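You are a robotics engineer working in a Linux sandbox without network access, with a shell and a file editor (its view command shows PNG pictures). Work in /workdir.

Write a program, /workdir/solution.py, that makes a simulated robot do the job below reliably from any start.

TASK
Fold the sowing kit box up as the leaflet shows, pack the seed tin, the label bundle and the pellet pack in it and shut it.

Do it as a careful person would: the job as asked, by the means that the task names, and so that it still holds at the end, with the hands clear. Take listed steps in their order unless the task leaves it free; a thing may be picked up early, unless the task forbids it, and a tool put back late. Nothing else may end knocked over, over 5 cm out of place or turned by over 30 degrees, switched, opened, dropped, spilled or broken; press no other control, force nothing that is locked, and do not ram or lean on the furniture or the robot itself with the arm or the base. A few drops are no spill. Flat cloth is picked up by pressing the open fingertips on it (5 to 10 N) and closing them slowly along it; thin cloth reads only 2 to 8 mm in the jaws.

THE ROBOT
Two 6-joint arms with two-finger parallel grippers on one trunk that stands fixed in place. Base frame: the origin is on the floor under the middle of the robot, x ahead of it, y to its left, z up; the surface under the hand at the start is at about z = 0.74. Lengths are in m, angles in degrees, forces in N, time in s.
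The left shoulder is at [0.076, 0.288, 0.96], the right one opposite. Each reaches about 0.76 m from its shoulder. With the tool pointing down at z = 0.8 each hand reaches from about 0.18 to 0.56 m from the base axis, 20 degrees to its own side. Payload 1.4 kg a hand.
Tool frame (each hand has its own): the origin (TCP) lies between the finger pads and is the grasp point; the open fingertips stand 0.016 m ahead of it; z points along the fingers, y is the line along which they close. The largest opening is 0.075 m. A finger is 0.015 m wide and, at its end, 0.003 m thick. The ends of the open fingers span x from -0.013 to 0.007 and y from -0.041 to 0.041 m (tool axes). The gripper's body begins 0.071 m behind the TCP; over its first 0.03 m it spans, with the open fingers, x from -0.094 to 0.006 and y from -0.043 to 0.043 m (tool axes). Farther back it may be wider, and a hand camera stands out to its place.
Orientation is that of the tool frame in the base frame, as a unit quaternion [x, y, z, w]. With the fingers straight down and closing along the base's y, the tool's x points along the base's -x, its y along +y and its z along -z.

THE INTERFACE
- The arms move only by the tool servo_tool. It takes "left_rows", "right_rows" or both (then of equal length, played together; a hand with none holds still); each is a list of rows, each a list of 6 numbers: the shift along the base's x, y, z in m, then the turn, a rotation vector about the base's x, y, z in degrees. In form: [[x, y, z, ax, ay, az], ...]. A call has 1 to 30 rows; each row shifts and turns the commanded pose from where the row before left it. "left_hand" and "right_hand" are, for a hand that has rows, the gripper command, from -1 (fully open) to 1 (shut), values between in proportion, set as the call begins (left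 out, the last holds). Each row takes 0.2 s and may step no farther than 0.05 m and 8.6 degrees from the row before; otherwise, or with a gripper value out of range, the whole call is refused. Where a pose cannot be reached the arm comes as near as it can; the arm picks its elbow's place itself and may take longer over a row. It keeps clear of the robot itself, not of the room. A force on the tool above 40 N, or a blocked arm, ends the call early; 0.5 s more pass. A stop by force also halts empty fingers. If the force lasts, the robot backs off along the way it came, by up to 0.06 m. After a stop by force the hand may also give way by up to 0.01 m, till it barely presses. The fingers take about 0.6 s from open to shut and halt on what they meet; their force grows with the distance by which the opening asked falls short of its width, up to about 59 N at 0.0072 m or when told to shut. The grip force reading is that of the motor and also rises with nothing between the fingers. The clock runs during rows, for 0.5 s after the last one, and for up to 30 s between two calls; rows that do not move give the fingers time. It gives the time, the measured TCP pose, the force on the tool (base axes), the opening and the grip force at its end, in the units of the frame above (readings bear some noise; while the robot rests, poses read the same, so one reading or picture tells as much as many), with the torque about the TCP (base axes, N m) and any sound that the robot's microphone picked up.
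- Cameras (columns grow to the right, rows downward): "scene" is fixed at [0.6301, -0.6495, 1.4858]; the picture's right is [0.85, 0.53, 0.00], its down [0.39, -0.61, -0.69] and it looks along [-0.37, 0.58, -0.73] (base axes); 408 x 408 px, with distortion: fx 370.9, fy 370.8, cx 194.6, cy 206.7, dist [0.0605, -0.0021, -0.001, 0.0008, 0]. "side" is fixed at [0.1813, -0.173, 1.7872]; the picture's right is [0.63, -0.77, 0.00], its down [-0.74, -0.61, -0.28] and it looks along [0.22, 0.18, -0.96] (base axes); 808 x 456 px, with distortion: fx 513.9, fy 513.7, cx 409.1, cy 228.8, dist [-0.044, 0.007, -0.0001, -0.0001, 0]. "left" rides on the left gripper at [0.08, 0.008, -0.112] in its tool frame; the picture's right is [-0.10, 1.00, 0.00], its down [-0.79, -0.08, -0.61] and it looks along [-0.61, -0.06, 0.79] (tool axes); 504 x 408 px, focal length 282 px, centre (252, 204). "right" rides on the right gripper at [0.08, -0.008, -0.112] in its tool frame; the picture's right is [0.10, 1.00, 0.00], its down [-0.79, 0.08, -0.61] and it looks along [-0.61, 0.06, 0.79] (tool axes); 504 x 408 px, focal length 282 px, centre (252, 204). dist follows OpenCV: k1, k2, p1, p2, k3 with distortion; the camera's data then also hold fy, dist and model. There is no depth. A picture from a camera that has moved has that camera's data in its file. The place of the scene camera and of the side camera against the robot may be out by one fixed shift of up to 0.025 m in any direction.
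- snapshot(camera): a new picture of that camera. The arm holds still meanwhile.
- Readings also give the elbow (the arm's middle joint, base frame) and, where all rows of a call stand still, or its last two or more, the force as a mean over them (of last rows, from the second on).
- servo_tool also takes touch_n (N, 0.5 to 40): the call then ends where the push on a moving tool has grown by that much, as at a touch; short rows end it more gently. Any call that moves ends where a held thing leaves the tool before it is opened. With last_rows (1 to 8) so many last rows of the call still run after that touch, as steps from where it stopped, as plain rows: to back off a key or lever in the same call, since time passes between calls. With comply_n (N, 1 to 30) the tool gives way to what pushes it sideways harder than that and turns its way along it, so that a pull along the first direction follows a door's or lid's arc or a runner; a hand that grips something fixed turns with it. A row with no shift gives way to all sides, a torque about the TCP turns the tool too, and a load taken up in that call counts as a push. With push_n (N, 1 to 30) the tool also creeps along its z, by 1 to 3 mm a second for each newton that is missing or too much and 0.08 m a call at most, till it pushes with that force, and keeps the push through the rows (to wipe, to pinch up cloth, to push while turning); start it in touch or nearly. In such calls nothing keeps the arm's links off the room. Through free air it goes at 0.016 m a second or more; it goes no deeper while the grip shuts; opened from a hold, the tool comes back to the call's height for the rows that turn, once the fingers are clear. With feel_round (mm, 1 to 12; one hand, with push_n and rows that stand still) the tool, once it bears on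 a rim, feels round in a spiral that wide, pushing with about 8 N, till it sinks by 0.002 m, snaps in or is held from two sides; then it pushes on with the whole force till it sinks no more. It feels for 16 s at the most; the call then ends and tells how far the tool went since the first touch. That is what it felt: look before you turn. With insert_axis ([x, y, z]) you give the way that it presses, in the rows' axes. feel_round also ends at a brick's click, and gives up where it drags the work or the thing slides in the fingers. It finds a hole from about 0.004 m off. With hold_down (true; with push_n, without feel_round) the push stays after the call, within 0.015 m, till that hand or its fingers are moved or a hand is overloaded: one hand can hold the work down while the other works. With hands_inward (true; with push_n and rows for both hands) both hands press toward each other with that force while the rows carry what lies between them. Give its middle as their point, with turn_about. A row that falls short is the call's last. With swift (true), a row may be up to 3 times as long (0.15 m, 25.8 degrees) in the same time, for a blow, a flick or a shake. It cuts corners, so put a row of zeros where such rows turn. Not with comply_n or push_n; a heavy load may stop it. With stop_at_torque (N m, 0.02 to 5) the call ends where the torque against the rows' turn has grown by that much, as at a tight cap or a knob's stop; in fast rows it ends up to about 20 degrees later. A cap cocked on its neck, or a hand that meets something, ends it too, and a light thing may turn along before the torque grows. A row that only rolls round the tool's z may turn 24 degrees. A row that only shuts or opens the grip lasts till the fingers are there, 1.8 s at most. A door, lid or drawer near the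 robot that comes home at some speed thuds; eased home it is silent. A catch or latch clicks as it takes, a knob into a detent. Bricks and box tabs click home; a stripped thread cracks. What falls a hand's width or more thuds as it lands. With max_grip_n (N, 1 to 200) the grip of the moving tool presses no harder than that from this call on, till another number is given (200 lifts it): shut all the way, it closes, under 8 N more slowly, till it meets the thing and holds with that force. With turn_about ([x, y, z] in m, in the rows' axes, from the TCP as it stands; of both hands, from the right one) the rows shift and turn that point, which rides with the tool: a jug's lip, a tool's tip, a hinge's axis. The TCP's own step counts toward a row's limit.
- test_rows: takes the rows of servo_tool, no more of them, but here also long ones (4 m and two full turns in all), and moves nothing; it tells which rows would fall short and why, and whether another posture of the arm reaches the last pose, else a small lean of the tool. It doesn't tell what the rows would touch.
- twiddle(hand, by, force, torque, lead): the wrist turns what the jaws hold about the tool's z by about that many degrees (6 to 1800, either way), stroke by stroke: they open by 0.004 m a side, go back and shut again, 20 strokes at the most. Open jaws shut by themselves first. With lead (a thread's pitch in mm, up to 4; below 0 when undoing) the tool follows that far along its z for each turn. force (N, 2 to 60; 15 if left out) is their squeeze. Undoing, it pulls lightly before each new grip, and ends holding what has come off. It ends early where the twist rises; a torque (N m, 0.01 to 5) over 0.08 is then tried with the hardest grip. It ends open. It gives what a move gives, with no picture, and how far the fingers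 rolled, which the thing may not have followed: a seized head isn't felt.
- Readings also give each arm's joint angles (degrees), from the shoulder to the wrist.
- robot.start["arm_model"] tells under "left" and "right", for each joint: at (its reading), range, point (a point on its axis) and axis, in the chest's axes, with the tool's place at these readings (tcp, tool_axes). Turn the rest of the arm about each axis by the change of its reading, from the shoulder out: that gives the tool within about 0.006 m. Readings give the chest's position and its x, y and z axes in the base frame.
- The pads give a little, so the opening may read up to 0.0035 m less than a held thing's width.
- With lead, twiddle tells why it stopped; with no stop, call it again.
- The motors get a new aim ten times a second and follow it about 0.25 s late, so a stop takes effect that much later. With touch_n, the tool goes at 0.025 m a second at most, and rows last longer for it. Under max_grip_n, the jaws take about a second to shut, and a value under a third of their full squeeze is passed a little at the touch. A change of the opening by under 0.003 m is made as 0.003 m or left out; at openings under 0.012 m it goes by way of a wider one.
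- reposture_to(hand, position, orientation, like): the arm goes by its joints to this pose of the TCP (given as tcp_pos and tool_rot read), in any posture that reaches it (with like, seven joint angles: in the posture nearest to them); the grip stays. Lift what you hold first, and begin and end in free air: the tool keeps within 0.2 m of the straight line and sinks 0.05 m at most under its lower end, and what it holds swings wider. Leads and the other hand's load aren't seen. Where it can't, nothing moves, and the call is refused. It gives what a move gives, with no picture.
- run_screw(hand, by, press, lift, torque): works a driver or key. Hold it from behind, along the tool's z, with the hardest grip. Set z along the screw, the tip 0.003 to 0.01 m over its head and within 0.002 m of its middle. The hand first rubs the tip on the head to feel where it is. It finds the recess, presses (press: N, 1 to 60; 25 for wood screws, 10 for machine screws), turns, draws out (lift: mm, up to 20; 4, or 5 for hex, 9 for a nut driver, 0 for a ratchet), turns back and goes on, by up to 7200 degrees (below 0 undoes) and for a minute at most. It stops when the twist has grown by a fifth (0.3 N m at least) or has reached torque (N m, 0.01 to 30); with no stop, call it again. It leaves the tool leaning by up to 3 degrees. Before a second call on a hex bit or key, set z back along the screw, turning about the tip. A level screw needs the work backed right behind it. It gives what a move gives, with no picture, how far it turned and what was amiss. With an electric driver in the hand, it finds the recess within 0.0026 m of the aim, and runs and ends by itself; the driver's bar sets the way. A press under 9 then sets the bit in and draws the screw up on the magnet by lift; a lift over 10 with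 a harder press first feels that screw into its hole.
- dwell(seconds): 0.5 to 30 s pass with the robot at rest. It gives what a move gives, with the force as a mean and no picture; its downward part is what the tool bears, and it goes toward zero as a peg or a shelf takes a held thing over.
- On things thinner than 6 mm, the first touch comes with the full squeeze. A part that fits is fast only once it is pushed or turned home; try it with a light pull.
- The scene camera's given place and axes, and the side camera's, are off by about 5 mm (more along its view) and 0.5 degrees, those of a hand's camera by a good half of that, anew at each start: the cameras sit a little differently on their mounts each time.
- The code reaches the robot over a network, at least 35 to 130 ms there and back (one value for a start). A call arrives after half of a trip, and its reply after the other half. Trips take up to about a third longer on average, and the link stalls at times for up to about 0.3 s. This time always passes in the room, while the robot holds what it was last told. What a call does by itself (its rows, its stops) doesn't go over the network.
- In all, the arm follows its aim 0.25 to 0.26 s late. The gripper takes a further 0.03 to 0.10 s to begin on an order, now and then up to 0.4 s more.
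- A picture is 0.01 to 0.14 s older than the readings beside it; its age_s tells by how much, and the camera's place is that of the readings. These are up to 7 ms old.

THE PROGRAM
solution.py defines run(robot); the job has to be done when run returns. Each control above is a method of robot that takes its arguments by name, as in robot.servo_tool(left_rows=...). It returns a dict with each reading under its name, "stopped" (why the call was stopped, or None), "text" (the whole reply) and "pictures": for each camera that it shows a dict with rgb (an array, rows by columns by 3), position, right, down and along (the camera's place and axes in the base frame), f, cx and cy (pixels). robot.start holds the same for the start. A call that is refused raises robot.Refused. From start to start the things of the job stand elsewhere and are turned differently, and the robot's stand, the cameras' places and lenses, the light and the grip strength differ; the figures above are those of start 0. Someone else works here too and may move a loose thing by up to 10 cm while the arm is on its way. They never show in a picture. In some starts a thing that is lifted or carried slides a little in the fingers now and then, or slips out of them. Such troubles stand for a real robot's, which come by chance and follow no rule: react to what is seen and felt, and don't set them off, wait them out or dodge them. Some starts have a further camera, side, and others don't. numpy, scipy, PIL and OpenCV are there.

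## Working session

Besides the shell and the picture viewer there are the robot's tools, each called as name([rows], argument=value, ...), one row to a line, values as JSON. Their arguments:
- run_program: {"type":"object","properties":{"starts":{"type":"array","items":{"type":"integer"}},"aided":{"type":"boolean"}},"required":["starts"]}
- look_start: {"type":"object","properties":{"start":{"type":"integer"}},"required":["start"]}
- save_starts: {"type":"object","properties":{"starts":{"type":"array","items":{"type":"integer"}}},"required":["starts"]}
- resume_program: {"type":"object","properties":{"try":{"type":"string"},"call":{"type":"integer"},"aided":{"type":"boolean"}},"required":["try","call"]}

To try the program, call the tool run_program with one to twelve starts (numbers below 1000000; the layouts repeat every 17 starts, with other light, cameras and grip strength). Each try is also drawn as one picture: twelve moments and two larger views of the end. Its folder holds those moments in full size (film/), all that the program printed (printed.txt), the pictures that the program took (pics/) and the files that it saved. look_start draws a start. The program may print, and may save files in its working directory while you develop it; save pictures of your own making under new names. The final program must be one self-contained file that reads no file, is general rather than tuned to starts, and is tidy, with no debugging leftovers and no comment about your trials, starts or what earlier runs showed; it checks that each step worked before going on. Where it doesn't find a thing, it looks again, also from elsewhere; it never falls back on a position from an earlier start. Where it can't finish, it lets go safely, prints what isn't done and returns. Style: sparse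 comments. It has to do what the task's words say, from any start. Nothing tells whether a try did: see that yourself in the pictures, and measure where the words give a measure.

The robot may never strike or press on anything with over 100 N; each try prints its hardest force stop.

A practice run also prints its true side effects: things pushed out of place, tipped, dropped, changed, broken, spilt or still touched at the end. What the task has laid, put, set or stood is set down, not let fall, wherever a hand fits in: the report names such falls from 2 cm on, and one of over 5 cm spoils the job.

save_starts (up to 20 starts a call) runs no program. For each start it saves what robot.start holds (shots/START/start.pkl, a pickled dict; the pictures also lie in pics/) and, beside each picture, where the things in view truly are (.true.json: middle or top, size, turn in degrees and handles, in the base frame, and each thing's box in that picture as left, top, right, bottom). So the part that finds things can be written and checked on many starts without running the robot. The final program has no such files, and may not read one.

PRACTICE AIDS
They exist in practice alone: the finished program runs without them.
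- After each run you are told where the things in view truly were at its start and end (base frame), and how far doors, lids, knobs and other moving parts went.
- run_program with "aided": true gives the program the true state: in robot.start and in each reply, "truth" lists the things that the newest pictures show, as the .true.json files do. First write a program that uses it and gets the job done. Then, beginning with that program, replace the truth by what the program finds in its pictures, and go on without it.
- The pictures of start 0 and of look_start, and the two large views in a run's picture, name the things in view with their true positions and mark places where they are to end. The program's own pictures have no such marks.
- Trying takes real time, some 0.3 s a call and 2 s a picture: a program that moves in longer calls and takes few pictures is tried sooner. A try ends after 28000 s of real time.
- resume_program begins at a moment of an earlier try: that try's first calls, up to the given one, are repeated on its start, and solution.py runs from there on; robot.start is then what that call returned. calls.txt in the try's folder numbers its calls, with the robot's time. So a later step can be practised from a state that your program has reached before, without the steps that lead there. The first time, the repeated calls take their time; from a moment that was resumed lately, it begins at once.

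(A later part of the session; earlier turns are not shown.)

```bash
cd /workdir && cat src/g_lid.py
```

```text
    def drags(self, hand, spots, states):
        """Ways to lead a fingertip along with a spot of the card while the box moves through these states."""
        R, corner = UPRIGHT, LOWEST
        found = []
        for spot in spots:
            keep, room, joints = np.arange(len(R)), np.full(len(R), 20.0), np.zeros((len(R), len(states), 6))
            places = vec(*[box.world(vec(*spot, CARD)) for box in states])
            places += SLIP * (places - places.mean(0))
            for k, box in enumerate(states):
                axes = rot(EZ, box.yaw - states[0].yaw) @ R[keep]
                joints[keep, k], margin = ik(hand, places[k] - apply(axes, corner[keep]), axes)
                keep, margin = keep[margin > 6], margin[margin > 6]
                room[keep] = np.minimum.reduce([room[keep], margin - 3, self.rooms(hand, joints[keep, k], 0, raised([box]))])
                keep = keep[room[keep] > 2]
            found += [(worth(room[i]) - 8 * (1 + R[i, 2, 2]), joints[i], places, R[i], corner[i]) for i in keep]
        return sorted(found, key=lambda f: -f[0])[:150]

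    def shift(self, goal, spots, press=8):
        """Slides the box toward a pose under a fingertip of each hand. The fingertips slip a little on the way."""
        arms, box = self.arms, self.box
        way = vec(goal.x - box.x, goal.y - box.y, wrap(goal.yaw - box.yaw))
        way /= np.ceil((np.linalg.norm(way[:2]) + 0.002 * abs(way[2])) / 0.13 + 1e-6)
        states = [Box(*(vec(box.x, box.y, box.yaw) + t * way), box.angles) for t in np.linspace(0, 1, 4)]
        left, right = found = [self.drags(h, spots, states) for h in HANDS]
        if not left or not right:
            raise OutOfReach('no way to slide the box')
        spheres = [arm_spheres(h, vec(*[f[1] for f in fs]), 0) for h, fs in zip(HANDS, found)]
        gaps = np.min([sphere_gap(spheres[0][:, k], spheres[1][:, k]) for k in range(4)], axis=0)
        span = cdist([f[2][0] for f in left], [f[2][0] for f in right])
        score = worth(500 * gaps - 8) + vec(*[f[0] for f in left])[:, None] + [f[0] for f in right] + 60 * np.minimum(span, 0.2)
        score[span < 0.09] = -np.inf
        if score.max() == -np.inf:
            raise OutOfReach('no way to slide the box')
        chosen = {h: fs[i][2:] for h, fs, i in zip(HANDS, found, np.unravel_index(np.argmax(score), score.shape))}
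        say('shift', round(score.max(), 1), fmt(way * (1e3, 1e3, 1), 0), *[f'{h} {fmt(box.local(c[0][0]) * 1e3, 0)} {fmt(-c[1][:, 2], 2)}' for h, c in chosen.items()])
        for hand in HANDS:
            self.park(hand)
        turns, paths, ends = rot(EZ, np.linspace(0, way[2], 4)), {}, {}
        for hand, (places, R, corner) in chosen.items():
            self.hold(hand, places[0], R, corner, press)
            places = places + (self.held_at - places[0]) * (1, 1, 0)
            heading = unit(np.gradient(places, axis=0) + 1e-9)
            paths[hand] = solve(hand, places, turns @ R, corner, press * (0.35 * heading - EZ))
            ends[hand] = places[-1] + 0.002 * heading[-1]
        arms.run(paths, step=0.013)
        for _ in range(3):
            short = {h: (ends[h] - arms.point(h, corner)) * (1, 1, 0) for h, (_, _, corner) in chosen.items()}
            if max(map(np.linalg.norm, short.values())) < 0.004:
                break
            arms.run({h: [moved(h, arms.aimed(h), short[h])] for h in HANDS})
        self.box, self.holder = states[-1], None
        places = {h: np.r_[arms.point(h, corner)[:2], TABLE + CARD] for h, (_, _, corner) in chosen.items()}
        arms.run({h: [solve(h, places[h] + z * EZ, turns[-1] @ R, corner) for z in (0, 0.02, 0.07)] for h, (_, R, corner) in chosen.items()}, step=0.02)

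    def tow(self, goal):
        """Slides the tray to a pose by its rolled wall."""
        arms, box = self.arms, self.box
        way = vec(goal.x - box.x, goal.y - box.y, wrap(goal.yaw - box.yaw))
        states = [Box(*(vec(box.x, box.y, box.yaw) + t * way), box.angles) for t in np.linspace(0, 1, 7)]
        places, point, options = vec(*[s.world(vec(0, -0.0735, 0.032)) for s in states]), TIP * EZ, []
        for hand, flip, lean in itertools.product(HANDS, (1, -1), range(-40, 41, 10)):
            R = vec(*[s.axes @ astride(-EY, 0, lean, flip) for s in states])
            q, margin = ik(hand, places - R @ point, R)
            keywords = dict(width=0.04, other=arm_spheres(OTHER[hand], PARK[OTHER[hand]], WIDE))
            options.append((0.2 * abs(lean), hand, q, margin.min(), keywords, (hand, R, q)))
        hand, R, q = self.choose(options, 'the front wall')
        say('tow', hand, fmt(way * (1e3, 1e3, 1), 0), fmt(-R[0][:, 2], 2))
        self.park(OTHER[hand])
        self.travel(hand, moved(hand, q[0], 0.06 * EZ), 0.04)
        lead = arms.settle(hand, places[0], R[0], point, 0.002)
        if not 0.004 < arms.jaws(hand, 0, 15) < 0.016:
            raise Trouble('the front wall is not in the jaws')
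        arms.move(hand, solve(hand, places + lead, R, point), step=0.01, turn=3)
        lead = arms.settle(hand, places[-1], R[-1], point, 0.002, lead)
        arms.jaws(hand, 0.035)
        arms.move(hand, [moved(hand, arms.aimed(hand), h * EZ) for h in (0.03, 0.06)], step=0.02)
        self.relocate(states[-1])

    def nose_works(self, outward, places, forces, states, skip, tilts, hands=HANDS, level=0):
        """The ways to lead shut fingers along places with the hand leant outward."""
        swing, tilt, spin = grid((-30, -15, 0, 15, 30), tilts, range(0, 360, 30))
        R, works = self.box.axes @ leaning(outward + swing, tilt, spin), []
        for hand in hands:
            q, margin = ik(hand, places[:, None] - R @ NOSE, R)
            for i in np.flatnonzero(margin.min(0) > 4):
                aims = solve(hand, places, R[i], NOSE, forces)
                room = min(min(self.rooms(hand, a, 0, s.slabs(skip)) for a, s in zip(q[:, i], states)), margin[:, i].min(), joint_room(aims).min() + 4, 20)
                cost = 0.1 * abs(swing[i]) + 0.3 * abs(tilt[i] - tilts[0]) + 5 * max(-R[i, 2, 0], 0) + level * abs(R[i, 2, 0])
                works.append((room, cost, hand, q[:, i], aims, 0, (hand, R[i])))
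        return works

    def on_panel(self, states, name, ys):
        return vec(*[s.frames()[name][0] @ (0, y, 0) + s.frames()[name][1] for s, y in zip(states, ys)])

    def lift_lid(self, holds):
        """Carries the lid up by its flap, drawn taut, so that the back wall is creased and keeps it off the table."""
        arms, angles = self.arms, self.box.angles
        total = np.linspace(angles['back wall'] + angles['lid'], 63, 61)
        states = [self.box.but(back_wall=0.85 * a, lid=0.15 * a) for a in total]
        places = self.on_panel(states, 'lid flap', 0 * total + 0.286)
        rolls, widths = np.minimum(angles['lid flap'] - 88 + total, 18), 0 * total + 0.003
        points, forces = np.tile(TIP * EZ, (61, 1)), rot(EX, total) @ vec(0, 1.5, 1) @ self.box.axes.T
        path = [a[::10] for a in (states, places, rolls, points, widths + 0.02, forces)]
        (hand, flip, lean), stance = self.pair(self.astride_works(EY, *path, ['lid', 'lid flap']), holds, path[0], 14, forces[30], 'the lid')
        say('lid', hand, flip, lean, 'hold', stance[0], fmt(self.box.local(stance[1]) * 1e3), fmt(-stance[2][:, 2] @ self.box.axes, 2))
        self.take_hold(stance)
        R, point = self.astride_tool(EY, rolls, points, flip, lean)
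        self.travel(hand, solve(hand, places[0] - 0.07 * R[0][:, 2], R[0], point[0]), 0.03)
        arms.settle(hand, places[0], R[0], point[0], 0.003)
        arms.jaws(hand, 0, 14)
        at = self.follow(hand, places, R, point, forces, limit=9, stride=0.03)
        back = np.arange(at, min(at - 1, 13), -6)
        self.bear(hand, [solve(hand, places[k], R[k], point[k]) for k in back], np.zeros(3), step=0.025)
        arms.jaws(hand, 0.04)
        k = back[-1]
        arms.move(hand, solve(hand, places[k] - 0.07 * R[k][:, 2], R[k], point[k]))
        self.box = self.box.but(back_wall=20, lid=2)

    def crease_flap(self, holds):
        """Pinches the flap of the open lid, draws the lid down and bends the flap over anew."""
        arms, angles = self.arms, self.box.angles
        first = angles['back wall'] + angles['lid']
        total = np.interp(range(61), (0, 40, 41, 60), (first, 10, 10, min(first, 48) - 8))
        rolls = np.r_[np.linspace(np.clip(first + angles['lid flap'] - 90, -35, 15), 38, 41), total[41:] - 26]
        shares = np.outer(total / first, (angles['back wall'], angles['lid']))
        states = [self.box.but(back_wall=a, lid=b, lid_flap=roll + 90 - a - b) for (a, b), roll in zip(shares, rolls)]
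        places, points = self.on_panel(states, 'lid flap', 0 * total + 0.283), np.tile(TIP * EZ, (61, 1))
        forces = rot(EX, total) @ vec(0, 1.5, -0.5) @ self.box.axes.T
        path = [a[::10] for a in (states, places, rolls, points, 0 * total + 0.03, forces)]
        works = self.astride_works(EY, *path, ['lid', 'lid flap', 'left lid wing', 'right lid wing'])
        (hand, flip, lean), stance = self.pair(works, holds, path[0], 12, forces[30], 'the flap')
        say('flap', hand, flip, lean, 'hold', stance[0], fmt(self.box.local(stance[1]) * 1e3), fmt(-stance[2][:, 2] @ self.box.axes, 2))
        self.take_hold(stance)
        R, point = self.astride_tool(EY, rolls, points, flip, lean)
        self.travel(hand, solve(hand, places[0] - 0.06 * R[0][:, 2], R[0], point[0]), 0.07)
        arms.settle(hand, places[0], R[0], point[0], 0.003)
        arms.jaws(hand, 0, 25)
        self.follow(hand, places[:41], R, point, forces, limit=12, stride=0.03)
        self.bear(hand, [solve(hand, places[k] + self.slid(), R[k], point[k]) for k in (41, 45, 50, 55, 60)], np.zeros(3), step=0.025)
        arms.jaws(hand, 0.06)
        arms.move(hand, solve(hand, places[-1] + self.slid() - 0.07 * R[-1][:, 2], R[-1], point[-1]))
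        self.box = states[-1].but(lid_flap=60)

    def raise_back(self, holds):
        """Gets under the lid and slides down it toward its crease while pushing the back wall up against the ears."""
        arms, angles, behind = self.arms, self.box.angles, self.box.axes[:, 1]
        wall, lid = np.linspace(angles['back wall'], 93, 121), angles['lid'] + np.minimum(np.arange(121), 14)
        states, total = [self.box.but(back_wall=a, lid=b) for a, b in zip(wall, lid)], wall + lid
        places = self.on_panel(states, 'lid', np.interp(total, (52, total[-1] - 8), (0.25, 0.158)))
        forces = vec(*[0.8 * self.pushing(s, ['back wall'], p) for s, p in zip(states, places)])
        path = [a[::20] for a in (places, forces, states)]
        works = self.nose_works(90, *path, ['back wall', 'lid', 'lid flap'], (58, 50, 66), level=30)
        (hand, R), stance = self.pair(works, holds, path[2], 16, forces[-1], 'the lid')
        say('lid', hand, fmt(-R[:, 2] @ self.box.axes, 2), fmt(R[:, 0] @ self.box.axes, 2), 'hold', stance[0], fmt(self.box.local(stance[1]) * 1e3), fmt(-stance[2][:, 2] @ self.box.axes, 2))
        self.take_hold(stance)
        under = places[0] - 0.012 * states[0].frames()['lid'][0][:, 2]
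        outside = under + (max(behind @ (self.on_panel(states[:1], 'lid flap', [0.31])[0] - under), 0.02) + 0.01) * behind
        self.travel(hand, solve(hand, outside + 0.04 * EZ, R, NOSE), 0)
        arms.move(hand, solve(hand, outside, R, NOSE), step=0.02)
        arms.settle(hand, under, R, NOSE, 0.003)
        at = self.follow(hand, places, np.tile(R, (121, 1, 1)), np.tile(NOSE, (121, 1)), forces, limit=11, stride=0.018)
        self.bear(hand, solve(hand, np.vstack([places[at::-10], outside]) + self.slid(), R, NOSE), np.zeros(3), step=0.025)
        self.box = self.box.but(back_wall=max(rest_after(wall[at]) - 8, angles['back wall']))

    def shut_lid(self):
        """One hand's open fingers hold the back wall up and the lid half down; the other tucks the flap in."""
        arms, box = self.arms, self.box
        angles, behind, width = box.angles, box.axes[:, 1], 0.048
        t = np.linspace(0, 1, 41)
        wall, lid = np.interp(t, (0, 0.8), (angles['back wall'], 91)), np.interp(t, (0, 0.8, 1), (angles['lid'], max(angles['lid'], 46), 56))
        rising = [box.but(back_wall=a, lid=b) for a, b in zip(wall, lid)]
        places = self.on_panel(rising, 'lid', 0.1243 + np.maximum((0.057 - 0.0478 * sind(wall)) / sind(wall + lid), 0.04))
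        rolls = np.interp(lid, (46, 62), (-57, -44))
        forces = np.interp(t, (0, 0.8), (1, 4.5))[:, None] * -behind - np.interp(t, (0.4, 1), (0, 2))[:, None] * EZ
        tucking = [box.but(back_wall=90.5 - 4 * s, lid=61.5 + 6.5 * s, lid_flap=(1 - s) * angles['lid flap'] + 108 * s) for s in t]
        spots = self.on_panel(tucking, 'lid flap', 0 * t + 0.294) - 0.002 * vec(*[s.frames()['lid flap'][0][:, 2] for s in tucking])
        pushes = vec(*[0.8 * self.pushing(s, ['lid flap'], p) for s, p in zip(tucking, spots)])
        pushes /= np.maximum(np.linalg.norm(pushes, axis=1, keepdims=True) / 4.4, 1)
        stop = box.world(vec(0, -0.08, 0.036))
        upper, lower = np.tile((0, -width / 2 - 0.0015, TIP), (41, 1)), vec(0, width / 2 + 0.0015, TIP)
        backs = self.astride_works(EY, *[a[::10] for a in (rising, places, rolls, upper, 0 * t + width, 2 * forces)], list(PANELS))
        fronts = self.nose_works(270, np.r_[[stop], spots[::10]], np.r_[[6 * behind], pushes[::10]], rising[:1] + tucking[::10], list(PANELS), (52, 45, 58))
        options = [(worth(a[0]) + worth(b[0]) - a[1] - b[1], a[6], b[6]) for a in backs for b in fronts if a[2] != b[2] and min(a[0], b[0]) > 0]
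        if not options:
            raise OutOfReach('no way to reach the lid with both hands')
        _, (hand, flip, lean), (other, axes) = max(options, key=lambda o: o[0])
        say('shut', hand, flip, lean, other, fmt(-axes[:, 2] @ box.axes, 2), fmt(axes[:, 0] @ box.axes, 2))
        R, point = self.astride_tool(EY, rolls, upper, flip, lean)
        self.park(hand)
        self.travel(other, solve(other, stop - 0.03 * behind + 0.04 * EZ, axes, NOSE), 0)
        lead = arms.settle(other, stop - 0.006 * behind, axes, NOSE, 0.002)
        self.holder, self.held_at = (other, stop + lead, axes, NOSE, 0), stop
        self.travel(hand, solve(hand, places[0] + 0.08 * behind + 0.04 * EZ, R[0], point[0]), width)
        arms.move(hand, solve(hand, places[0] + 0.05 * behind, R[0], point[0]), step=0.02)
        arms.settle(hand, places[0] + 0.012 * behind, R[0], point[0], 0.002)
        self.follow(hand, places, R, point, forces, limit=11, stride=0.012, share=1.0)
        roll, (tool, tip) = rolls[-1], self.astride_tool(EY, rolls[-1], lower, flip, lean)
        place, shift = arms.point(hand, tip), self.slid()
        for _ in range(4):
            tool = self.astride_tool(EY, roll, lower, flip, lean)[0]
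            self.bear(hand, [solve(hand, place, tool, tip, -3 * EZ - behind)], np.zeros(3))
            high = arms.point(hand, point[-1])[2] - TABLE - 0.0705
            say('  lid held', round(roll), round(high * 1e3, 1))
            if abs(high) < 0.0012:
                break
            roll = np.clip(roll + 1500 * high, -60, -42)
        start = spots[0] + 0.012 * EZ - 0.008 * behind
        arms.move(other, [solve(other, p + shift, axes, NOSE) for p in (stop - 0.04 * behind, start - 0.04 * behind)], step=0.02)
        self.holder, self.held_at = (hand, place, tool, tip, 3), place - shift
        arms.settle(other, start + self.slid(), axes, NOSE, 0.003)
        self.follow(other, spots, np.tile(axes, (41, 1, 1)), np.tile(NOSE, (41, 1)), pushes, limit=16, stride=0.009, share=1.0)
        here, place = arms.point(other, NOSE), self.held_at + self.slid()
        if behind @ (here - self.slid() - spots[-1]) > 0.014:
            arms.move(other, solve(other, here - 0.08 * axes[:, 2], axes, NOSE), step=0.015)
            raise Trouble('the flap has slipped off the finger')
        lead = arms.aimed(other) - solve(other, here, axes, NOSE)

        def closing(roll, force):
            (tool, low), (_, high) = (self.astride_tool(EY, roll, p, flip, lean) for p in (lower, upper[0]))
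            return solve(hand, place + tool @ (high - low), tool, high, force)

        for roll, press, z in zip(np.linspace(roll, -27, 5)[1:], (5, 6, 8, 9), np.linspace(here[2], TABLE + 0.058, 5)[1:]):
            arms.run({hand: [closing(roll, -press * EZ - 4 * behind)], other: [solve(other, vec(*here[:2], z), axes, NOSE) + lead]}, step=0.008)
        here = arms.point(other, NOSE)
        top = box.world(vec(0, -0.05, 0.053)) + self.slid()
        arms.run({hand: [closing(-25, -9 * EZ - behind)], other: [solve(other, here + d, axes, NOSE) for d in (0 * EZ, -0.015 * behind + 0.003 * EZ, -0.02 * behind + 0.05 * EZ)]}, step=0.015)
        arms.move(other, solve(other, top + 0.05 * EZ, axes, NOSE), step=0.015)
        for press in (1, 4, 8):
            arms.move(other, solve(other, top, axes, NOSE, -press * EZ), step=0.012)
        self.holder = None
        tool, tip = self.astride_tool(EY, -20, lower, flip, lean)
        arms.move(hand, [solve(hand, place + d, tool, tip) for d in (0 * EZ, 0.01 * behind + 0.01 * EZ, 0.02 * behind + 0.08 * EZ)])
        arms.move(other, [solve(other, top + z * EZ, axes, NOSE) for z in (0, 0.02, 0.08)], step=0.012)
        self.box = box.but(back_wall=88, lid=94, lid_flap=86, left_lid_wing=92, right_lid_wing=92)
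```

```bash
cd /workdir && cat src/j_main.py
```

```text
    def go_home(self):
        if self.box.angles['front wall'] > 80:
            return self.tow(self.home)
        flat = [n for n in self.box.flat() if n != 'wall top']
        spots = [s for n, s in DRAG_SPOTS if n in flat and self.on_table(vec(self.box.world(vec(*s, 0)), self.home.world(vec(*s, 0)))).min() > 0.012]
        self.shift(self.home, spots)

    def astray(self):
        return max(abs(self.box.x - self.home.x) / 0.008, abs(self.box.y - self.home.y) / 0.018, abs(wrap(self.box.yaw - self.home.yaw)) / 3.5)

    def ears(self, end, least, *arguments):
        for word in HANDS:
            name = f'{word} {end} ear'
            if self.box.angles[name] < (least if self.tries[f'turn the {name} in'] < 3 else 62):
                yield f'turn the {name} in', functools.partial(self.fold_ear, name, *arguments), [name], [f'{word} side']

    def too_low(self, name, way):
        """Whether no finger gets under a flap as it lies, or has just failed to."""
        return self.box.angles[name] < (18 if self.doing == f'fold the {name} {way}' else 11)

    def steps(self):
        """What is still to do, in order: what it is called, the action, the creases it changes and those it may stir."""
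        a, do = self.box.angles, functools.partial
        sides = [('left', -1), ('right', 1)]
        walls = ['left side', 'right side']
        rolled = a['front wall'] > 80
        flat = bool(a['back wall'] + a['lid'] < 12)
        if a['back wall'] + a['lid'] > 166 and a['lid flap'] > 45:
            return
        for name in SIZES:
            if name not in self.items and not self.calibrated and self.tries[f'find the {name}'] < 2:
                yield f'find the {name}', do(self.search, name), None, None
        for name, item in self.items.items():
            if flat and not (rolled and self.packed(name)) and self.in_the_way(item):
                yield f'put the {name} aside', do(self.put_aside, name), [], []
        crowded = any(slab_gap(item.points(), self.box.slabs(), 0.03) < 0.025 for item in self.items.values() if not self.packed(item.name))
        if self.astray() > (1 if crowded or not self.calibrated else 1.6 if rolled else 3) * max(self.slides - 2, 1):
            yield 'slide the box within reach', self.go_home, [], []
        if not self.calibrated:
            yield 'measure the blank', self.calibrate, None, None
        if not rolled:
            for name in walls:
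                if self.too_low(name, 'up'):
                    yield f'lift the {name}', do(self.lift_edge, name, [0, 0.03, -0.03]), [name], []
            for word, s in sides:
                name, holds = f'{word} side', [(s * x, y) for y in (0.03, -0.03, 0.06, -0.06, 0.1, -0.1) for x in (-0.01, -0.04)]
                if a[name] < (40 if max(a[f'{word} front ear'], a[f'{word} back ear']) > 30 else 86 if self.tries[f'fold the {name} up'] < 3 else 65):
                    yield f'fold the {name} up', do(self.fold_over, name, 168, [0, 0.03, -0.03], holds, 12), family(name), []
            if sum(a[name] for name in FRONT) < 11:
                yield 'lift the inner wall', do(self.lift_edge, 'inner wall', [0, 0.02, -0.02]), ['inner wall'], FRONT[:1]
            yield from self.ears('front', 62, 155, [(0, 0.06), (0, 0.1), (0, 0.15), (0, 0.2)])
            yield from self.ears('back', 82, 160, [(0, -0.1), (0, -0.15)] if a['front wall'] < 10 else FLOOR, 20)
            down = a['front wall'] < 30 and a['wall top'] + a['inner wall'] < 75
            for name in walls:
                if name not in self.righted and (a[name] < 78 or not down):
                    yield f'push the {name} upright', do(self.right_side, name, INSIDE + [(0, 0.1), (0, 0.15)]), [], family(name)
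            if down:
                yield 'fold the front wall up', do(self.raise_front, INSIDE), ['front wall', 'inner wall'], walls
            yield 'roll the front wall over the ears', do(self.roll_front, INSIDE), FRONT, walls
        if self.arms.clicks < 2 and self.tries['click the tabs home'] < 4:
            yield 'click the tabs home', self.seat_front, FRONT, []
        floor = [(*self.box.local(item.place)[:2], CARD + item.size[2]) for item in self.items.values() if self.packed(item.name)] or FLOOR
        if a['back wall'] < 15:
            yield from self.ears('back', 80, 160, floor + [(0, 0.18)] * flat, 20)
        if flat:
            for word, s in sides:
                name = f'{word} lid wing'
                if self.too_low(name, 'in'):
                    yield f'lift the {name}', do(self.lift_edge, name, [-s * 0.013, s * 0.012]), [name], []
            if self.too_low('lid flap', 'in'):
                yield 'lift the lid flap', do(self.lift_edge, 'lid flap', [0, 0.02, -0.02]), ['lid flap'], []
            for word, s in sides:
                name, holds = f'{word} lid wing', [(s * x, y) for y in (0.135, 0.16, 0.11) for x in (-0.06, -0.035, 0)]
                if a[name] < 90:
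                    yield f'fold the {name} in', do(self.fold_over, name, 176, [-s * 0.013, s * 0.012], holds, 12), [name], []
            if a['lid flap'] < 45:
                yield 'fold the lid flap in', do(self.fold_over, 'lid flap', 120, [0, 0.03, -0.03], [(0, 0.14), (0, 0.16), (0, 0.11)]), ['lid flap'], []
            yield 'lift the lid', do(self.lift_lid, floor), ['back wall', 'lid'], ['lid flap']
        failures = self.tries['shut the lid']
        if self.tries['crease the lid flap'] < (failures + 2 if a['lid flap'] < 42 else failures // 4):
            yield 'crease the lid flap', do(self.crease_flap, floor), ['back wall', 'lid', 'lid flap'], []
        if max(a['back wall'], a['lid']) < 22 or not self.tries['fold the back wall up']:
            yield 'fold the back wall up', do(self.raise_back, floor), ['back wall', 'lid'], ['lid flap']
        for name in SIZES:
            if name not in self.items:
                yield f'find the {name}', do(self.search, name), None, None
            if not self.packed(name):
                yield f'pack the {name}', do(self.pack, name), [], []
        yield 'shut the lid', self.shut_lid, ['back wall', 'lid', 'lid flap'], []

    def recover(self):
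        """Lets go of whatever the hands hold and takes them up out of the way."""
        arms = self.arms
        arms.fleeing, self.holder = True, None
        for hand in HANDS:
            with contextlib.suppress(Trouble):
                q = arms.joints(hand)
                p, R = fk(hand, q)
                arms.move(hand, q, step=0.02)
                if arms.reading[hand + '_grip_force'] > 4 and arms.width(hand) > 0.002:
                    if self.taken and p[2] > TABLE + 0.02:
                        with contextlib.suppress(Trouble):
                            arms.move(hand, moved(hand, q, (TABLE + 0.012 - p[2]) * EZ), step=0.005, touch_n=6)
                        q = arms.joints(hand)
                    arms.jaws(hand, min(arms.width(hand) + (0.012 if self.taken else 0.045), WIDE))
                if p[2] < TABLE + 0.12:
                    back = moved(hand, q, -0.05 * R[:, 2])
                    arms.move(hand, [back, moved(hand, back, 0.05 * EZ)], step=0.015)
        for hand in HANDS:
            with contextlib.suppress(Trouble):
                self.park(hand)
        arms.fleeing = False

    def persist(self, action, *arguments):
        for self.attempt in (1, 2, 3):
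            try:
                return action(*arguments)
            except Trouble as trouble:
                say('TROUBLE', trouble)
                if self.attempt == 3:
                    raise
                self.recover()

    def work(self):
        self.persist(self.survey)
        tries = self.tries
        while step := next(self.steps(), None):
            self.doing, action, changed, loose = step
            tries[self.doing] += 1
            self.slides = self.slides + 1 if action == self.go_home else 0
            if tries[self.doing] > (30 if self.slides else 10):
                raise Trouble('every try failed')
            self.attempt = 1 if self.slides else tries[self.doing]
            say('STEP', self.doing, tries[self.doing])
            try:
                action()
            except OutOfReach as trouble:
                say('REACH', trouble)
                if self.astray() < 1:
                    self.home = self.homes()[tries[self.doing] % 5]
                changed, loose = [], []
                try:
                    self.go_home()
                except Trouble:
                    self.recover()
            except Trouble as trouble:
                say('TROUBLE', trouble)
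                self.recover()
            if changed is not None:
                self.persist(self.look, changed, loose)
        for hand in HANDS:
            self.park(hand)


def run(robot):
    job = Job(robot)
    try:
        job.work()
    except Trouble as trouble:
        job.recover()
        print(f'Not done: could not {job.doing} ({trouble}), nor what follows it.')
```

```bash
cd /workdir && cp -r src /tmp/src_ctx19 && time ./mk 'OPT.update(until="", trust=False, limit=7)' 0 2>&1 | tail -15; ./mk 'OPT.update(until="", trust=False, limit=4, tries={"fold the back wall up":1})' - 086_start42:1048
```

```text
dry ok, calls 1012
real	1m21.290s
user	1m22.054s
sys	0m0.926s
```

resume_program(try="086_start42", call=1048, aided=true)

```text
start 42: the program ran to its end; ended at 2103 s after 70 calls; force stops 0; side effects: none; picture: runs/088_start42/film.png
truly, at the start (base frame, m): sowing kit box middle [0.313, 0.242, 0.741], turned -22.0 degrees; seed tin middle [0.494, 0.183, 0.75], turned 12.0 degrees; sowing kit box inside top [0.313, 0.244, 0.743], turned -22.0 degrees; label bundle middle [0.395, -0.089, 0.749], turned 75.0 degrees; pellet pack middle [0.293, -0.036, 0.75], turned -24.0 degrees; sowing kit box left back ear middle [0.253, 0.375, 0.741], turned to 0.0 degrees (shut 90.0, open 0.0); sowing kit box back wall middle [0.351, 0.336, 0.741], turned to -0.0 degrees (shut 90.0, open 0.0); sowing kit box left side middle [0.215, 0.282, 0.741], turned to -0.0 degrees (shut 90.0, open 0.0); sowing kit box left lid wing middle [0.3, 0.463, 0.741], turned to 0.0 degrees (shut 90.0, open 0.0); sowing kit box lid middle [0.387, 0.424, 0.741], turned to 0.0 degrees (shut 90.0, open 0.0); sowing kit box inner wall middle [0.254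, 0.099, 0.741], turned to 0.0 degrees (shut 90.0, open 0.0); sowing kit box wall top middle [0.264, 0.124, 0.741], turned to -0.0 degrees (shut 90.0, open 0.0); sowing kit box right back ear middle [0.448, 0.295, 0.741], turned to 0.0 degrees (shut 90.0, open 0.0); sowing kit box right front ear middle [0.372, 0.108, 0.741], turned to -0.0 degrees (shut 90.0, open 0.0); sowing kit box front wall middle [0.275, 0.149, 0.741], turned to -0.0 degrees (shut 90.0, open 0.0); sowing kit box right side middle [0.411, 0.202, 0.741], turned to -0.0 degrees (shut 90.0, open 0.0)
truly, at the end (base frame, m): sowing kit box middle [0.381, -0.053, 0.741], turned 0.0 degrees; seed tin middle [0.343, -0.07, 0.753], turned -24.0 degrees; sowing kit box inside top [0.381, -0.051, 0.743], turned 0.0 degrees; label bundle middle [0.38, -0.023, 0.752], turned 0.0 degrees; pellet pack middle [0.404, -0.072, 0.753], turned -90.0 degrees; sowing kit box wall top middle [0.381, -0.126, 0.79], turned to 79.3 degrees (shut 90.0, open 0.0); sowing kit box front wall middle [0.381, -0.129, 0.766], turned to 89.5 degrees (shut 90.0, open 0.0); sowing kit box inner wall middle [0.381, -0.122, 0.767], turned to 99.7 degrees (shut 90.0, open 0.0); leaflet middle [0.664, 0.347, 0.873], turned -83.0 degrees; sowing kit box lid flap middle [0.381, -0.118, 0.765], turned to 85.3 degrees (shut 90.0, open 0.0); sowing kit box lid middle [0.381, -0.046, 0.787], turned to 94.5 degrees (shut 90.0, open 0.0); sowing kit box left side middle [0.3, -0.053, 0.766], turned to 91.4 degrees (shut 90.0, open 0.0); sowing kit box left lid wing middle [0.308, -0.048, 0.769], turned to 102.3 degrees (shut 90.0, open 0.0); sowing kit box right lid wing middle [0.454, -0.048, 0.769], turned to 103.0 degrees (shut 90.0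, open 0.0); sowing kit box right side middle [0.462, -0.053, 0.766], turned to 91.4 degrees (shut 90.0, open 0.0); sowing kit box back wall middle [0.381, 0.025, 0.766], turned to 87.6 degrees (shut 90.0, open 0.0)
truly, parts that move: sowing kit box left back ear turns from 90 (shut) to 0 (open) degrees: 0 at the start, 0 to 90.1 on the way, 90 at the end; sowing kit box back wall turns from 90 (shut) to 0 (open) degrees: -0 at the start, -0 to 90.5 on the way, 87.6 at the end; sowing kit box left side turns from 90 (shut) to 0 (open) degrees: -0 at the start, -0 to 91.4 on the way, 91.4 at the end; sowing kit box left lid wing turns from 90 (shut) to 0 (open) degrees: 0 at the start, 0 to 102.4 on the way, 102.3 at the end; sowing kit box lid turns from 90 (shut) to 0 (open) degrees: 0 at the start, 0 to 94.5 on the way, 94.5 at the end; sowing kit box inner wall turns from 90 (shut) to 0 (open) degrees: 0 at the start, 0 to 99.8 on the way, 99.7 at the end; sowing kit box wall top turns from 90 (shut) to 0 (open) degrees: -0 at the start, -0 to 79.3 on the way, 79.3 at the end; sowing kit box right back ear turns from 90 (shut) to 0 (open) degrees: 0 at the start, 0 to 90.1 on the way, 90 at the end
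```

```bash
cd /workdir && ./mk 'OPT.update(until="", trust=False, limit=7)' - && cp -r src /tmp/src_089
```

```text
(no output)
```

run_program(starts=[51,52,55,56,57,58,59,61,62,64,65,67], aided=true)

```text
start 51: the program ran to its end; ended at 1427 s after 797 calls; force stops 0; side effects: none; picture: runs/089_start51/film.png
truly, at the start (base frame, m): sowing kit box middle [0.406, 0.093, 0.741], turned 16.0 degrees; seed tin middle [0.613, -0.158, 0.75], turned 118.0 degrees; sowing kit box inside top [0.406, 0.094, 0.743], turned 16.0 degrees; label bundle middle [0.431, -0.2, 0.749], turned -17.0 degrees; pellet pack middle [0.342, -0.332, 0.75], turned -178.0 degrees; sowing kit box left side middle [0.305, 0.063, 0.741], turned to -0.0 degrees (shut 90.0, open 0.0); sowing kit box left back ear middle [0.277, 0.159, 0.741], turned to 0.0 degrees (shut 90.0, open 0.0); sowing kit box left front ear middle [0.334, -0.036, 0.741], turned to -0.0 degrees (shut 90.0, open 0.0); sowing kit box inner wall middle [0.45, -0.056, 0.741], turned to 0.0 degrees (shut 90.0, open 0.0); sowing kit box back wall middle [0.378, 0.189, 0.741], turned to -0.0 degrees (shut 90.0, open 0.0); sowing kit box front wall middle [0.435, -0.004, 0.741], turned to -0.0 degrees (shut 90.0, open 0.0); sowing kit box wall top middle [0.442, -0.03, 0.741], turned to -0.0 degrees (shut 90.0, open 0.0); sowing kit box left lid wing middle [0.258, 0.257, 0.741], turned to 0.0 degrees (shut 90.0, open 0.0); sowing kit box lid middle [0.351, 0.281, 0.741], turned to 0.0 degrees (shut 90.0, open 0.0); sowing kit box right side middle [0.508, 0.122, 0.741], turned to -0.0 degrees (shut 90.0, open 0.0); sowing kit box right back ear middle [0.479, 0.218, 0.741], turned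 to 0.0 degrees (shut 90.0, open 0.0)
truly, at the end (base frame, m): sowing kit box middle [0.376, -0.072, 0.741], turned -1.0 degrees; seed tin middle [0.404, -0.091, 0.753], turned 100.0 degrees; sowing kit box inside top [0.376, -0.071, 0.743], turned -1.0 degrees; label bundle middle [0.362, -0.029, 0.752], turned -1.0 degrees; pellet pack middle [0.346, -0.091, 0.753], turned -91.0 degrees; sowing kit box wall top middle [0.374, -0.146, 0.79], turned to 79.5 degrees (shut 90.0, open 0.0); sowing kit box front wall middle [0.374, -0.149, 0.766], turned to 89.5 degrees (shut 90.0, open 0.0); sowing kit box inner wall middle [0.374, -0.142, 0.767], turned to 99.5 degrees (shut 90.0, open 0.0); sowing kit box lid flap middle [0.374, -0.138, 0.768], turned to 87.2 degrees (shut 90.0, open 0.0); sowing kit box left front ear middle [0.323, -0.145, 0.765], turned to 89.6 degrees (shut 90.0, open 0.0); sowing kit box right front ear middle [0.426, -0.147, 0.765], turned to 89.6 degrees (shut 90.0, open 0.0); sowing kit box lid middle [0.376, -0.066, 0.789], turned to 92.7 degrees (shut 90.0, open 0.0); sowing kit box left lid wing middle [0.303, -0.067, 0.771], turned to 103.3 degrees (shut 90.0, open 0.0); sowing kit box right lid wing middle [0.449, -0.07, 0.771], turned to 103.3 degrees (shut 90.0, open 0.0); sowing kit box left side middle [0.295, -0.071, 0.766], turned to 91.5 degrees (shut 90.0, open 0.0); sowing kit box right side middle [0.457, -0.074, 0.766], turned to 91.5 degrees (shut 90.0, open 0.0)
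truly, parts that move: sowing kit box left side turns from 90 (shut) to 0 (open) degrees: -0 at the start, -0 to 161.5 on the way, 91.5 at the end; sowing kit box left back ear turns from 90 (shut) to 0 (open) degrees: 0 at the start, -75.1 to 162.6 on the way, 96.6 at the end; sowing kit box left front ear turns from 90 (shut) to 0 (open) degrees: -0 at the start, -74.7 to 160.7 on the way, 89.6 at the end; sowing kit box inner wall turns from 90 (shut) to 0 (open) degrees: 0 at the start, 0 to 110.3 on the way, 99.5 at the end; sowing kit box back wall turns from 90 (shut) to 0 (open) degrees: -0 at the start, -1.2 to 90.9 on the way, 88.1 at the end; sowing kit box front wall turns from 90 (shut) to 0 (open) degrees: -0 at the start, -3.6 to 90.6 on the way, 89.5 at the end; sowing kit box wall top turns from 90 (shut) to 0 (open) degrees: -0 at the start, -0.7 to 95.6 on the way, 79.5 at the end; sowing kit box left lid wing turns from 90 (shut) to 0 (open) degrees: 0 at the start, 0 to 172 on the way, 103.3 at the end

start 52: the program ran to its end; ended at 1440 s after 824 calls; force stops 0; side effects: none; picture: runs/089_start52/film.png
truly, at the start (base frame, m): sowing kit box middle [0.385, 0.115, 0.741], turned 43.0 degrees; seed tin middle [0.519, -0.279, 0.75], turned 110.0 degrees; sowing kit box inside top [0.384, 0.116, 0.743], turned 43.0 degrees; label bundle middle [0.606, -0.052, 0.749], turned 156.0 degrees; pellet pack middle [0.474, -0.129, 0.75], turned -116.0 degrees; sowing kit box left side middle [0.308, 0.043, 0.741], turned to 0.0 degrees (shut 90.0, open 0.0); sowing kit box left back ear middle [0.24, 0.117, 0.741], turned to 0.0 degrees (shut 90.0, open 0.0); sowing kit box back wall middle [0.317, 0.189, 0.741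], turned to -0.0 degrees (shut 90.0, open 0.0); sowing kit box left front ear middle [0.378, -0.032, 0.741], turned to -0.0 degrees (shut 90.0, open 0.0); sowing kit box front wall middle [0.454, 0.041, 0.741], turned to -0.0 degrees (shut 90.0, open 0.0); sowing kit box wall top middle [0.473, 0.021, 0.741], turned to -0.0 degrees (shut 90.0, open 0.0); sowing kit box right side middle [0.463, 0.187, 0.741], turned to -0.0 degrees (shut 90.0, open 0.0); sowing kit box left lid wing middle [0.18, 0.196, 0.741], turned to 0.0 degrees (shut 90.0, open 0.0); sowing kit box lid middle [0.252, 0.259, 0.741], turned to -0.0 degrees (shut 90.0, open 0.0); sowing kit box right back ear middle [0.394, 0.26, 0.741], turned to 0.0 degrees (shut 90.0, open 0.0); sowing kit box inner wall middle [0.491, 0.001, 0.741], turned to -0.0 degrees (shut 90.0, open 0.0)
truly, at the end (base frame, m): sowing kit box middle [0.369, -0.057, 0.741], turned -2.0 degrees; seed tin middle [0.332, -0.073, 0.753], turned 66.0 degrees; sowing kit box inside top [0.369, -0.055, 0.743], turned -2.0 degrees; label bundle middle [0.377, -0.007, 0.752], turned 178.0 degrees; pellet pack middle [0.392, -0.08, 0.753], turned -92.0 degrees; sowing kit box wall top middle [0.367, -0.13, 0.79], turned to 79.1 degrees (shut 90.0, open 0.0); sowing kit box front wall middle [0.367, -0.133, 0.766], turned to 89.5 degrees (shut 90.0, open 0.0); sowing kit box inner wall middle [0.367, -0.126, 0.767], turned to 99.9 degrees (shut 90.0, open 0.0); sowing kit box right front ear middle [0.419, -0.132, 0.765], turned to 89.6 degrees (shut 90.0, open 0.0); sowing kit box left front ear middle [0.316, -0.128, 0.765], turned to 89.6 degrees (shut 90.0, open 0.0); sowing kit box lid flap middle [0.367, -0.122, 0.763],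 turned to 85.0 degrees (shut 90.0, open 0.0); sowing kit box lid middle [0.37, -0.05, 0.786], turned to 94.8 degrees (shut 90.0, open 0.0); sowing kit box right side middle [0.45, -0.059, 0.766], turned to 91.5 degrees (shut 90.0, open 0.0); sowing kit box left side middle [0.289, -0.054, 0.766], turned to 91.5 degrees (shut 90.0, open 0.0); sowing kit box right lid wing middle [0.442, -0.054, 0.768], turned to 103.3 degrees (shut 90.0, open 0.0); sowing kit box left lid wing middle [0.297, -0.05, 0.768], turned to 103.3 degrees (shut 90.0, open 0.0)
truly, parts that move: sowing kit box left side turns from 90 (shut) to 0 (open) degrees: 0 at the start, 0 to 162.1 on the way, 91.5 at the end; sowing kit box left back ear turns from 90 (shut) to 0 (open) degrees: 0 at the start, -77.1 to 160.2 on the way, 93.8 at the end; sowing kit box back wall turns from 90 (shut) to 0 (open) degrees: -0 at the start, -1.3 to 91.1 on the way, 87.9 at the end; sowing kit box left front ear turns from 90 (shut) to 0 (open) degrees: -0 at the start, -76.6 to 157.9 on the way, 89.6 at the end; sowing kit box front wall turns from 90 (shut) to 0 (open) degrees: -0 at the start, -3.4 to 90.6 on the way, 89.5 at the end; sowing kit box wall top turns from 90 (shut) to 0 (open) degrees: -0 at the start, -0.5 to 91.3 on the way, 79.1 at the end; sowing kit box right side turns from 90 (shut) to 0 (open) degrees: -0 at the start, -0 to 162.1 on the way, 91.5 at the end; sowing kit box left lid wing turns from 90 (shut) to 0 (open) degrees: 0 at the start, 0 to 172 on the way, 103.3 at the end

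start 55: the program ran to its end; ended at 1442 s after 830 calls; force stops 0; side effects: none; picture: runs/089_start55/film.png
truly, at the start (base frame, m): sowing kit box middle [0.396, 0.126, 0.741], turned -4.0 degrees; seed tin middle [0.64, -0.06, 0.75], turned 154.0 degrees; sowing kit box inside top [0.396, 0.128, 0.743], turned -4.0 degrees; label bundle middle [0.54, -0.19, 0.749], turned 154.0 degrees; pellet pack middle [0.535, -0.094, 0.75], turned -54.0 degrees; sowing kit box left side middle [0.29, 0.133, 0.741], turned to -0.0 degrees (shut 90.0, open 0.0); sowing kit box left back ear middle [0.297, 0.233, 0.741], turned to 0.0 degrees (shut 90.0, open 0.0); sowing kit box inner wall middle [0.385, -0.029, 0.741], turned to 0.0 degrees (shut 90.0, open 0.0); sowing kit box back wall middle [0.402, 0.227, 0.741], turned to -0.0 degrees (shut 90.0, open 0.0); sowing kit box left front ear middle [0.283, 0.031, 0.741], turned to -0.0 degrees (shut 90.0, open 0.0); sowing kit box wall top middle [0.387, -0.002, 0.741], turned to -0.0 degrees (shut 90.0, open 0.0); sowing kit box left lid wing middle [0.314, 0.331, 0.741], turned to 0.0 degrees (shut 90.0, open 0.0); sowing kit box front wall middle [0.389, 0.025, 0.741], turned to -0.0 degrees (shut 90.0, open 0.0); sowing kit box lid middle [0.409, 0.322, 0.741], turned to 0.0 degrees (shut 90.0, open 0.0); sowing kit box right side middle [0.501, 0.119, 0.741], turned to -0.0 degrees (shut 90.0, open 0.0); sowing kit box right back ear middle [0.507, 0.219, 0.741], turned to 0.0 degrees (shut 90.0, open 0.0)
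truly, at the end (base frame, m): sowing kit box middle [0.367, -0.032, 0.741], turned 1.0 degrees; seed tin middle [0.397, -0.048, 0.753], turned 129.0 degrees; sowing kit box inside top [0.367, -0.031, 0.743], turned 1.0 degrees; label bundle middle [0.354, 0.016, 0.752], turned -178.0 degrees; pellet pack middle [0.338, -0.047, 0.753], turned -88.0 degrees; sowing kit box wall top middle [0.369, -0.106, 0.79], turned to 80.1 degrees (shut 90.0, open 0.0); sowing kit box front wall middle [0.369, -0.109, 0.766], turned to 89.5 degrees (shut 90.0, open 0.0); sowing kit box inner wall middle [0.369, -0.102, 0.767], turned to 99.0 degrees (shut 90.0, open 0.0); sowing kit box left front ear middle [0.317, -0.107, 0.765], turned to 89.6 degrees (shut 90.0, open 0.0); sowing kit box right front ear middle [0.42, -0.104, 0.765], turned to 89.6 degrees (shut 90.0, open 0.0); sowing kit box lid flap middle [0.369, -0.098, 0.765], turned to 86.1 degrees (shut 90.0, open 0.0); sowing kit box back wall middle [0.365, 0.045, 0.766], turned to 88.1 degrees (shut 90.0, open 0.0); sowing kit box lid middle [0.367, -0.026, 0.787], turned to 93.7 degrees (shut 90.0, open 0.0); sowing kit box left back ear middle [0.311, 0.037, 0.765], turned to 96.0 degrees (shut 90.0, open 0.0); sowing kit box right back ear middle [0.419, 0.039, 0.765], turned to 96.1 degrees (shut 90.0, open 0.0); sowing kit box left side middle [0.286, -0.034, 0.766], turned to 91.5 degrees (shut 90.0, open 0.0)
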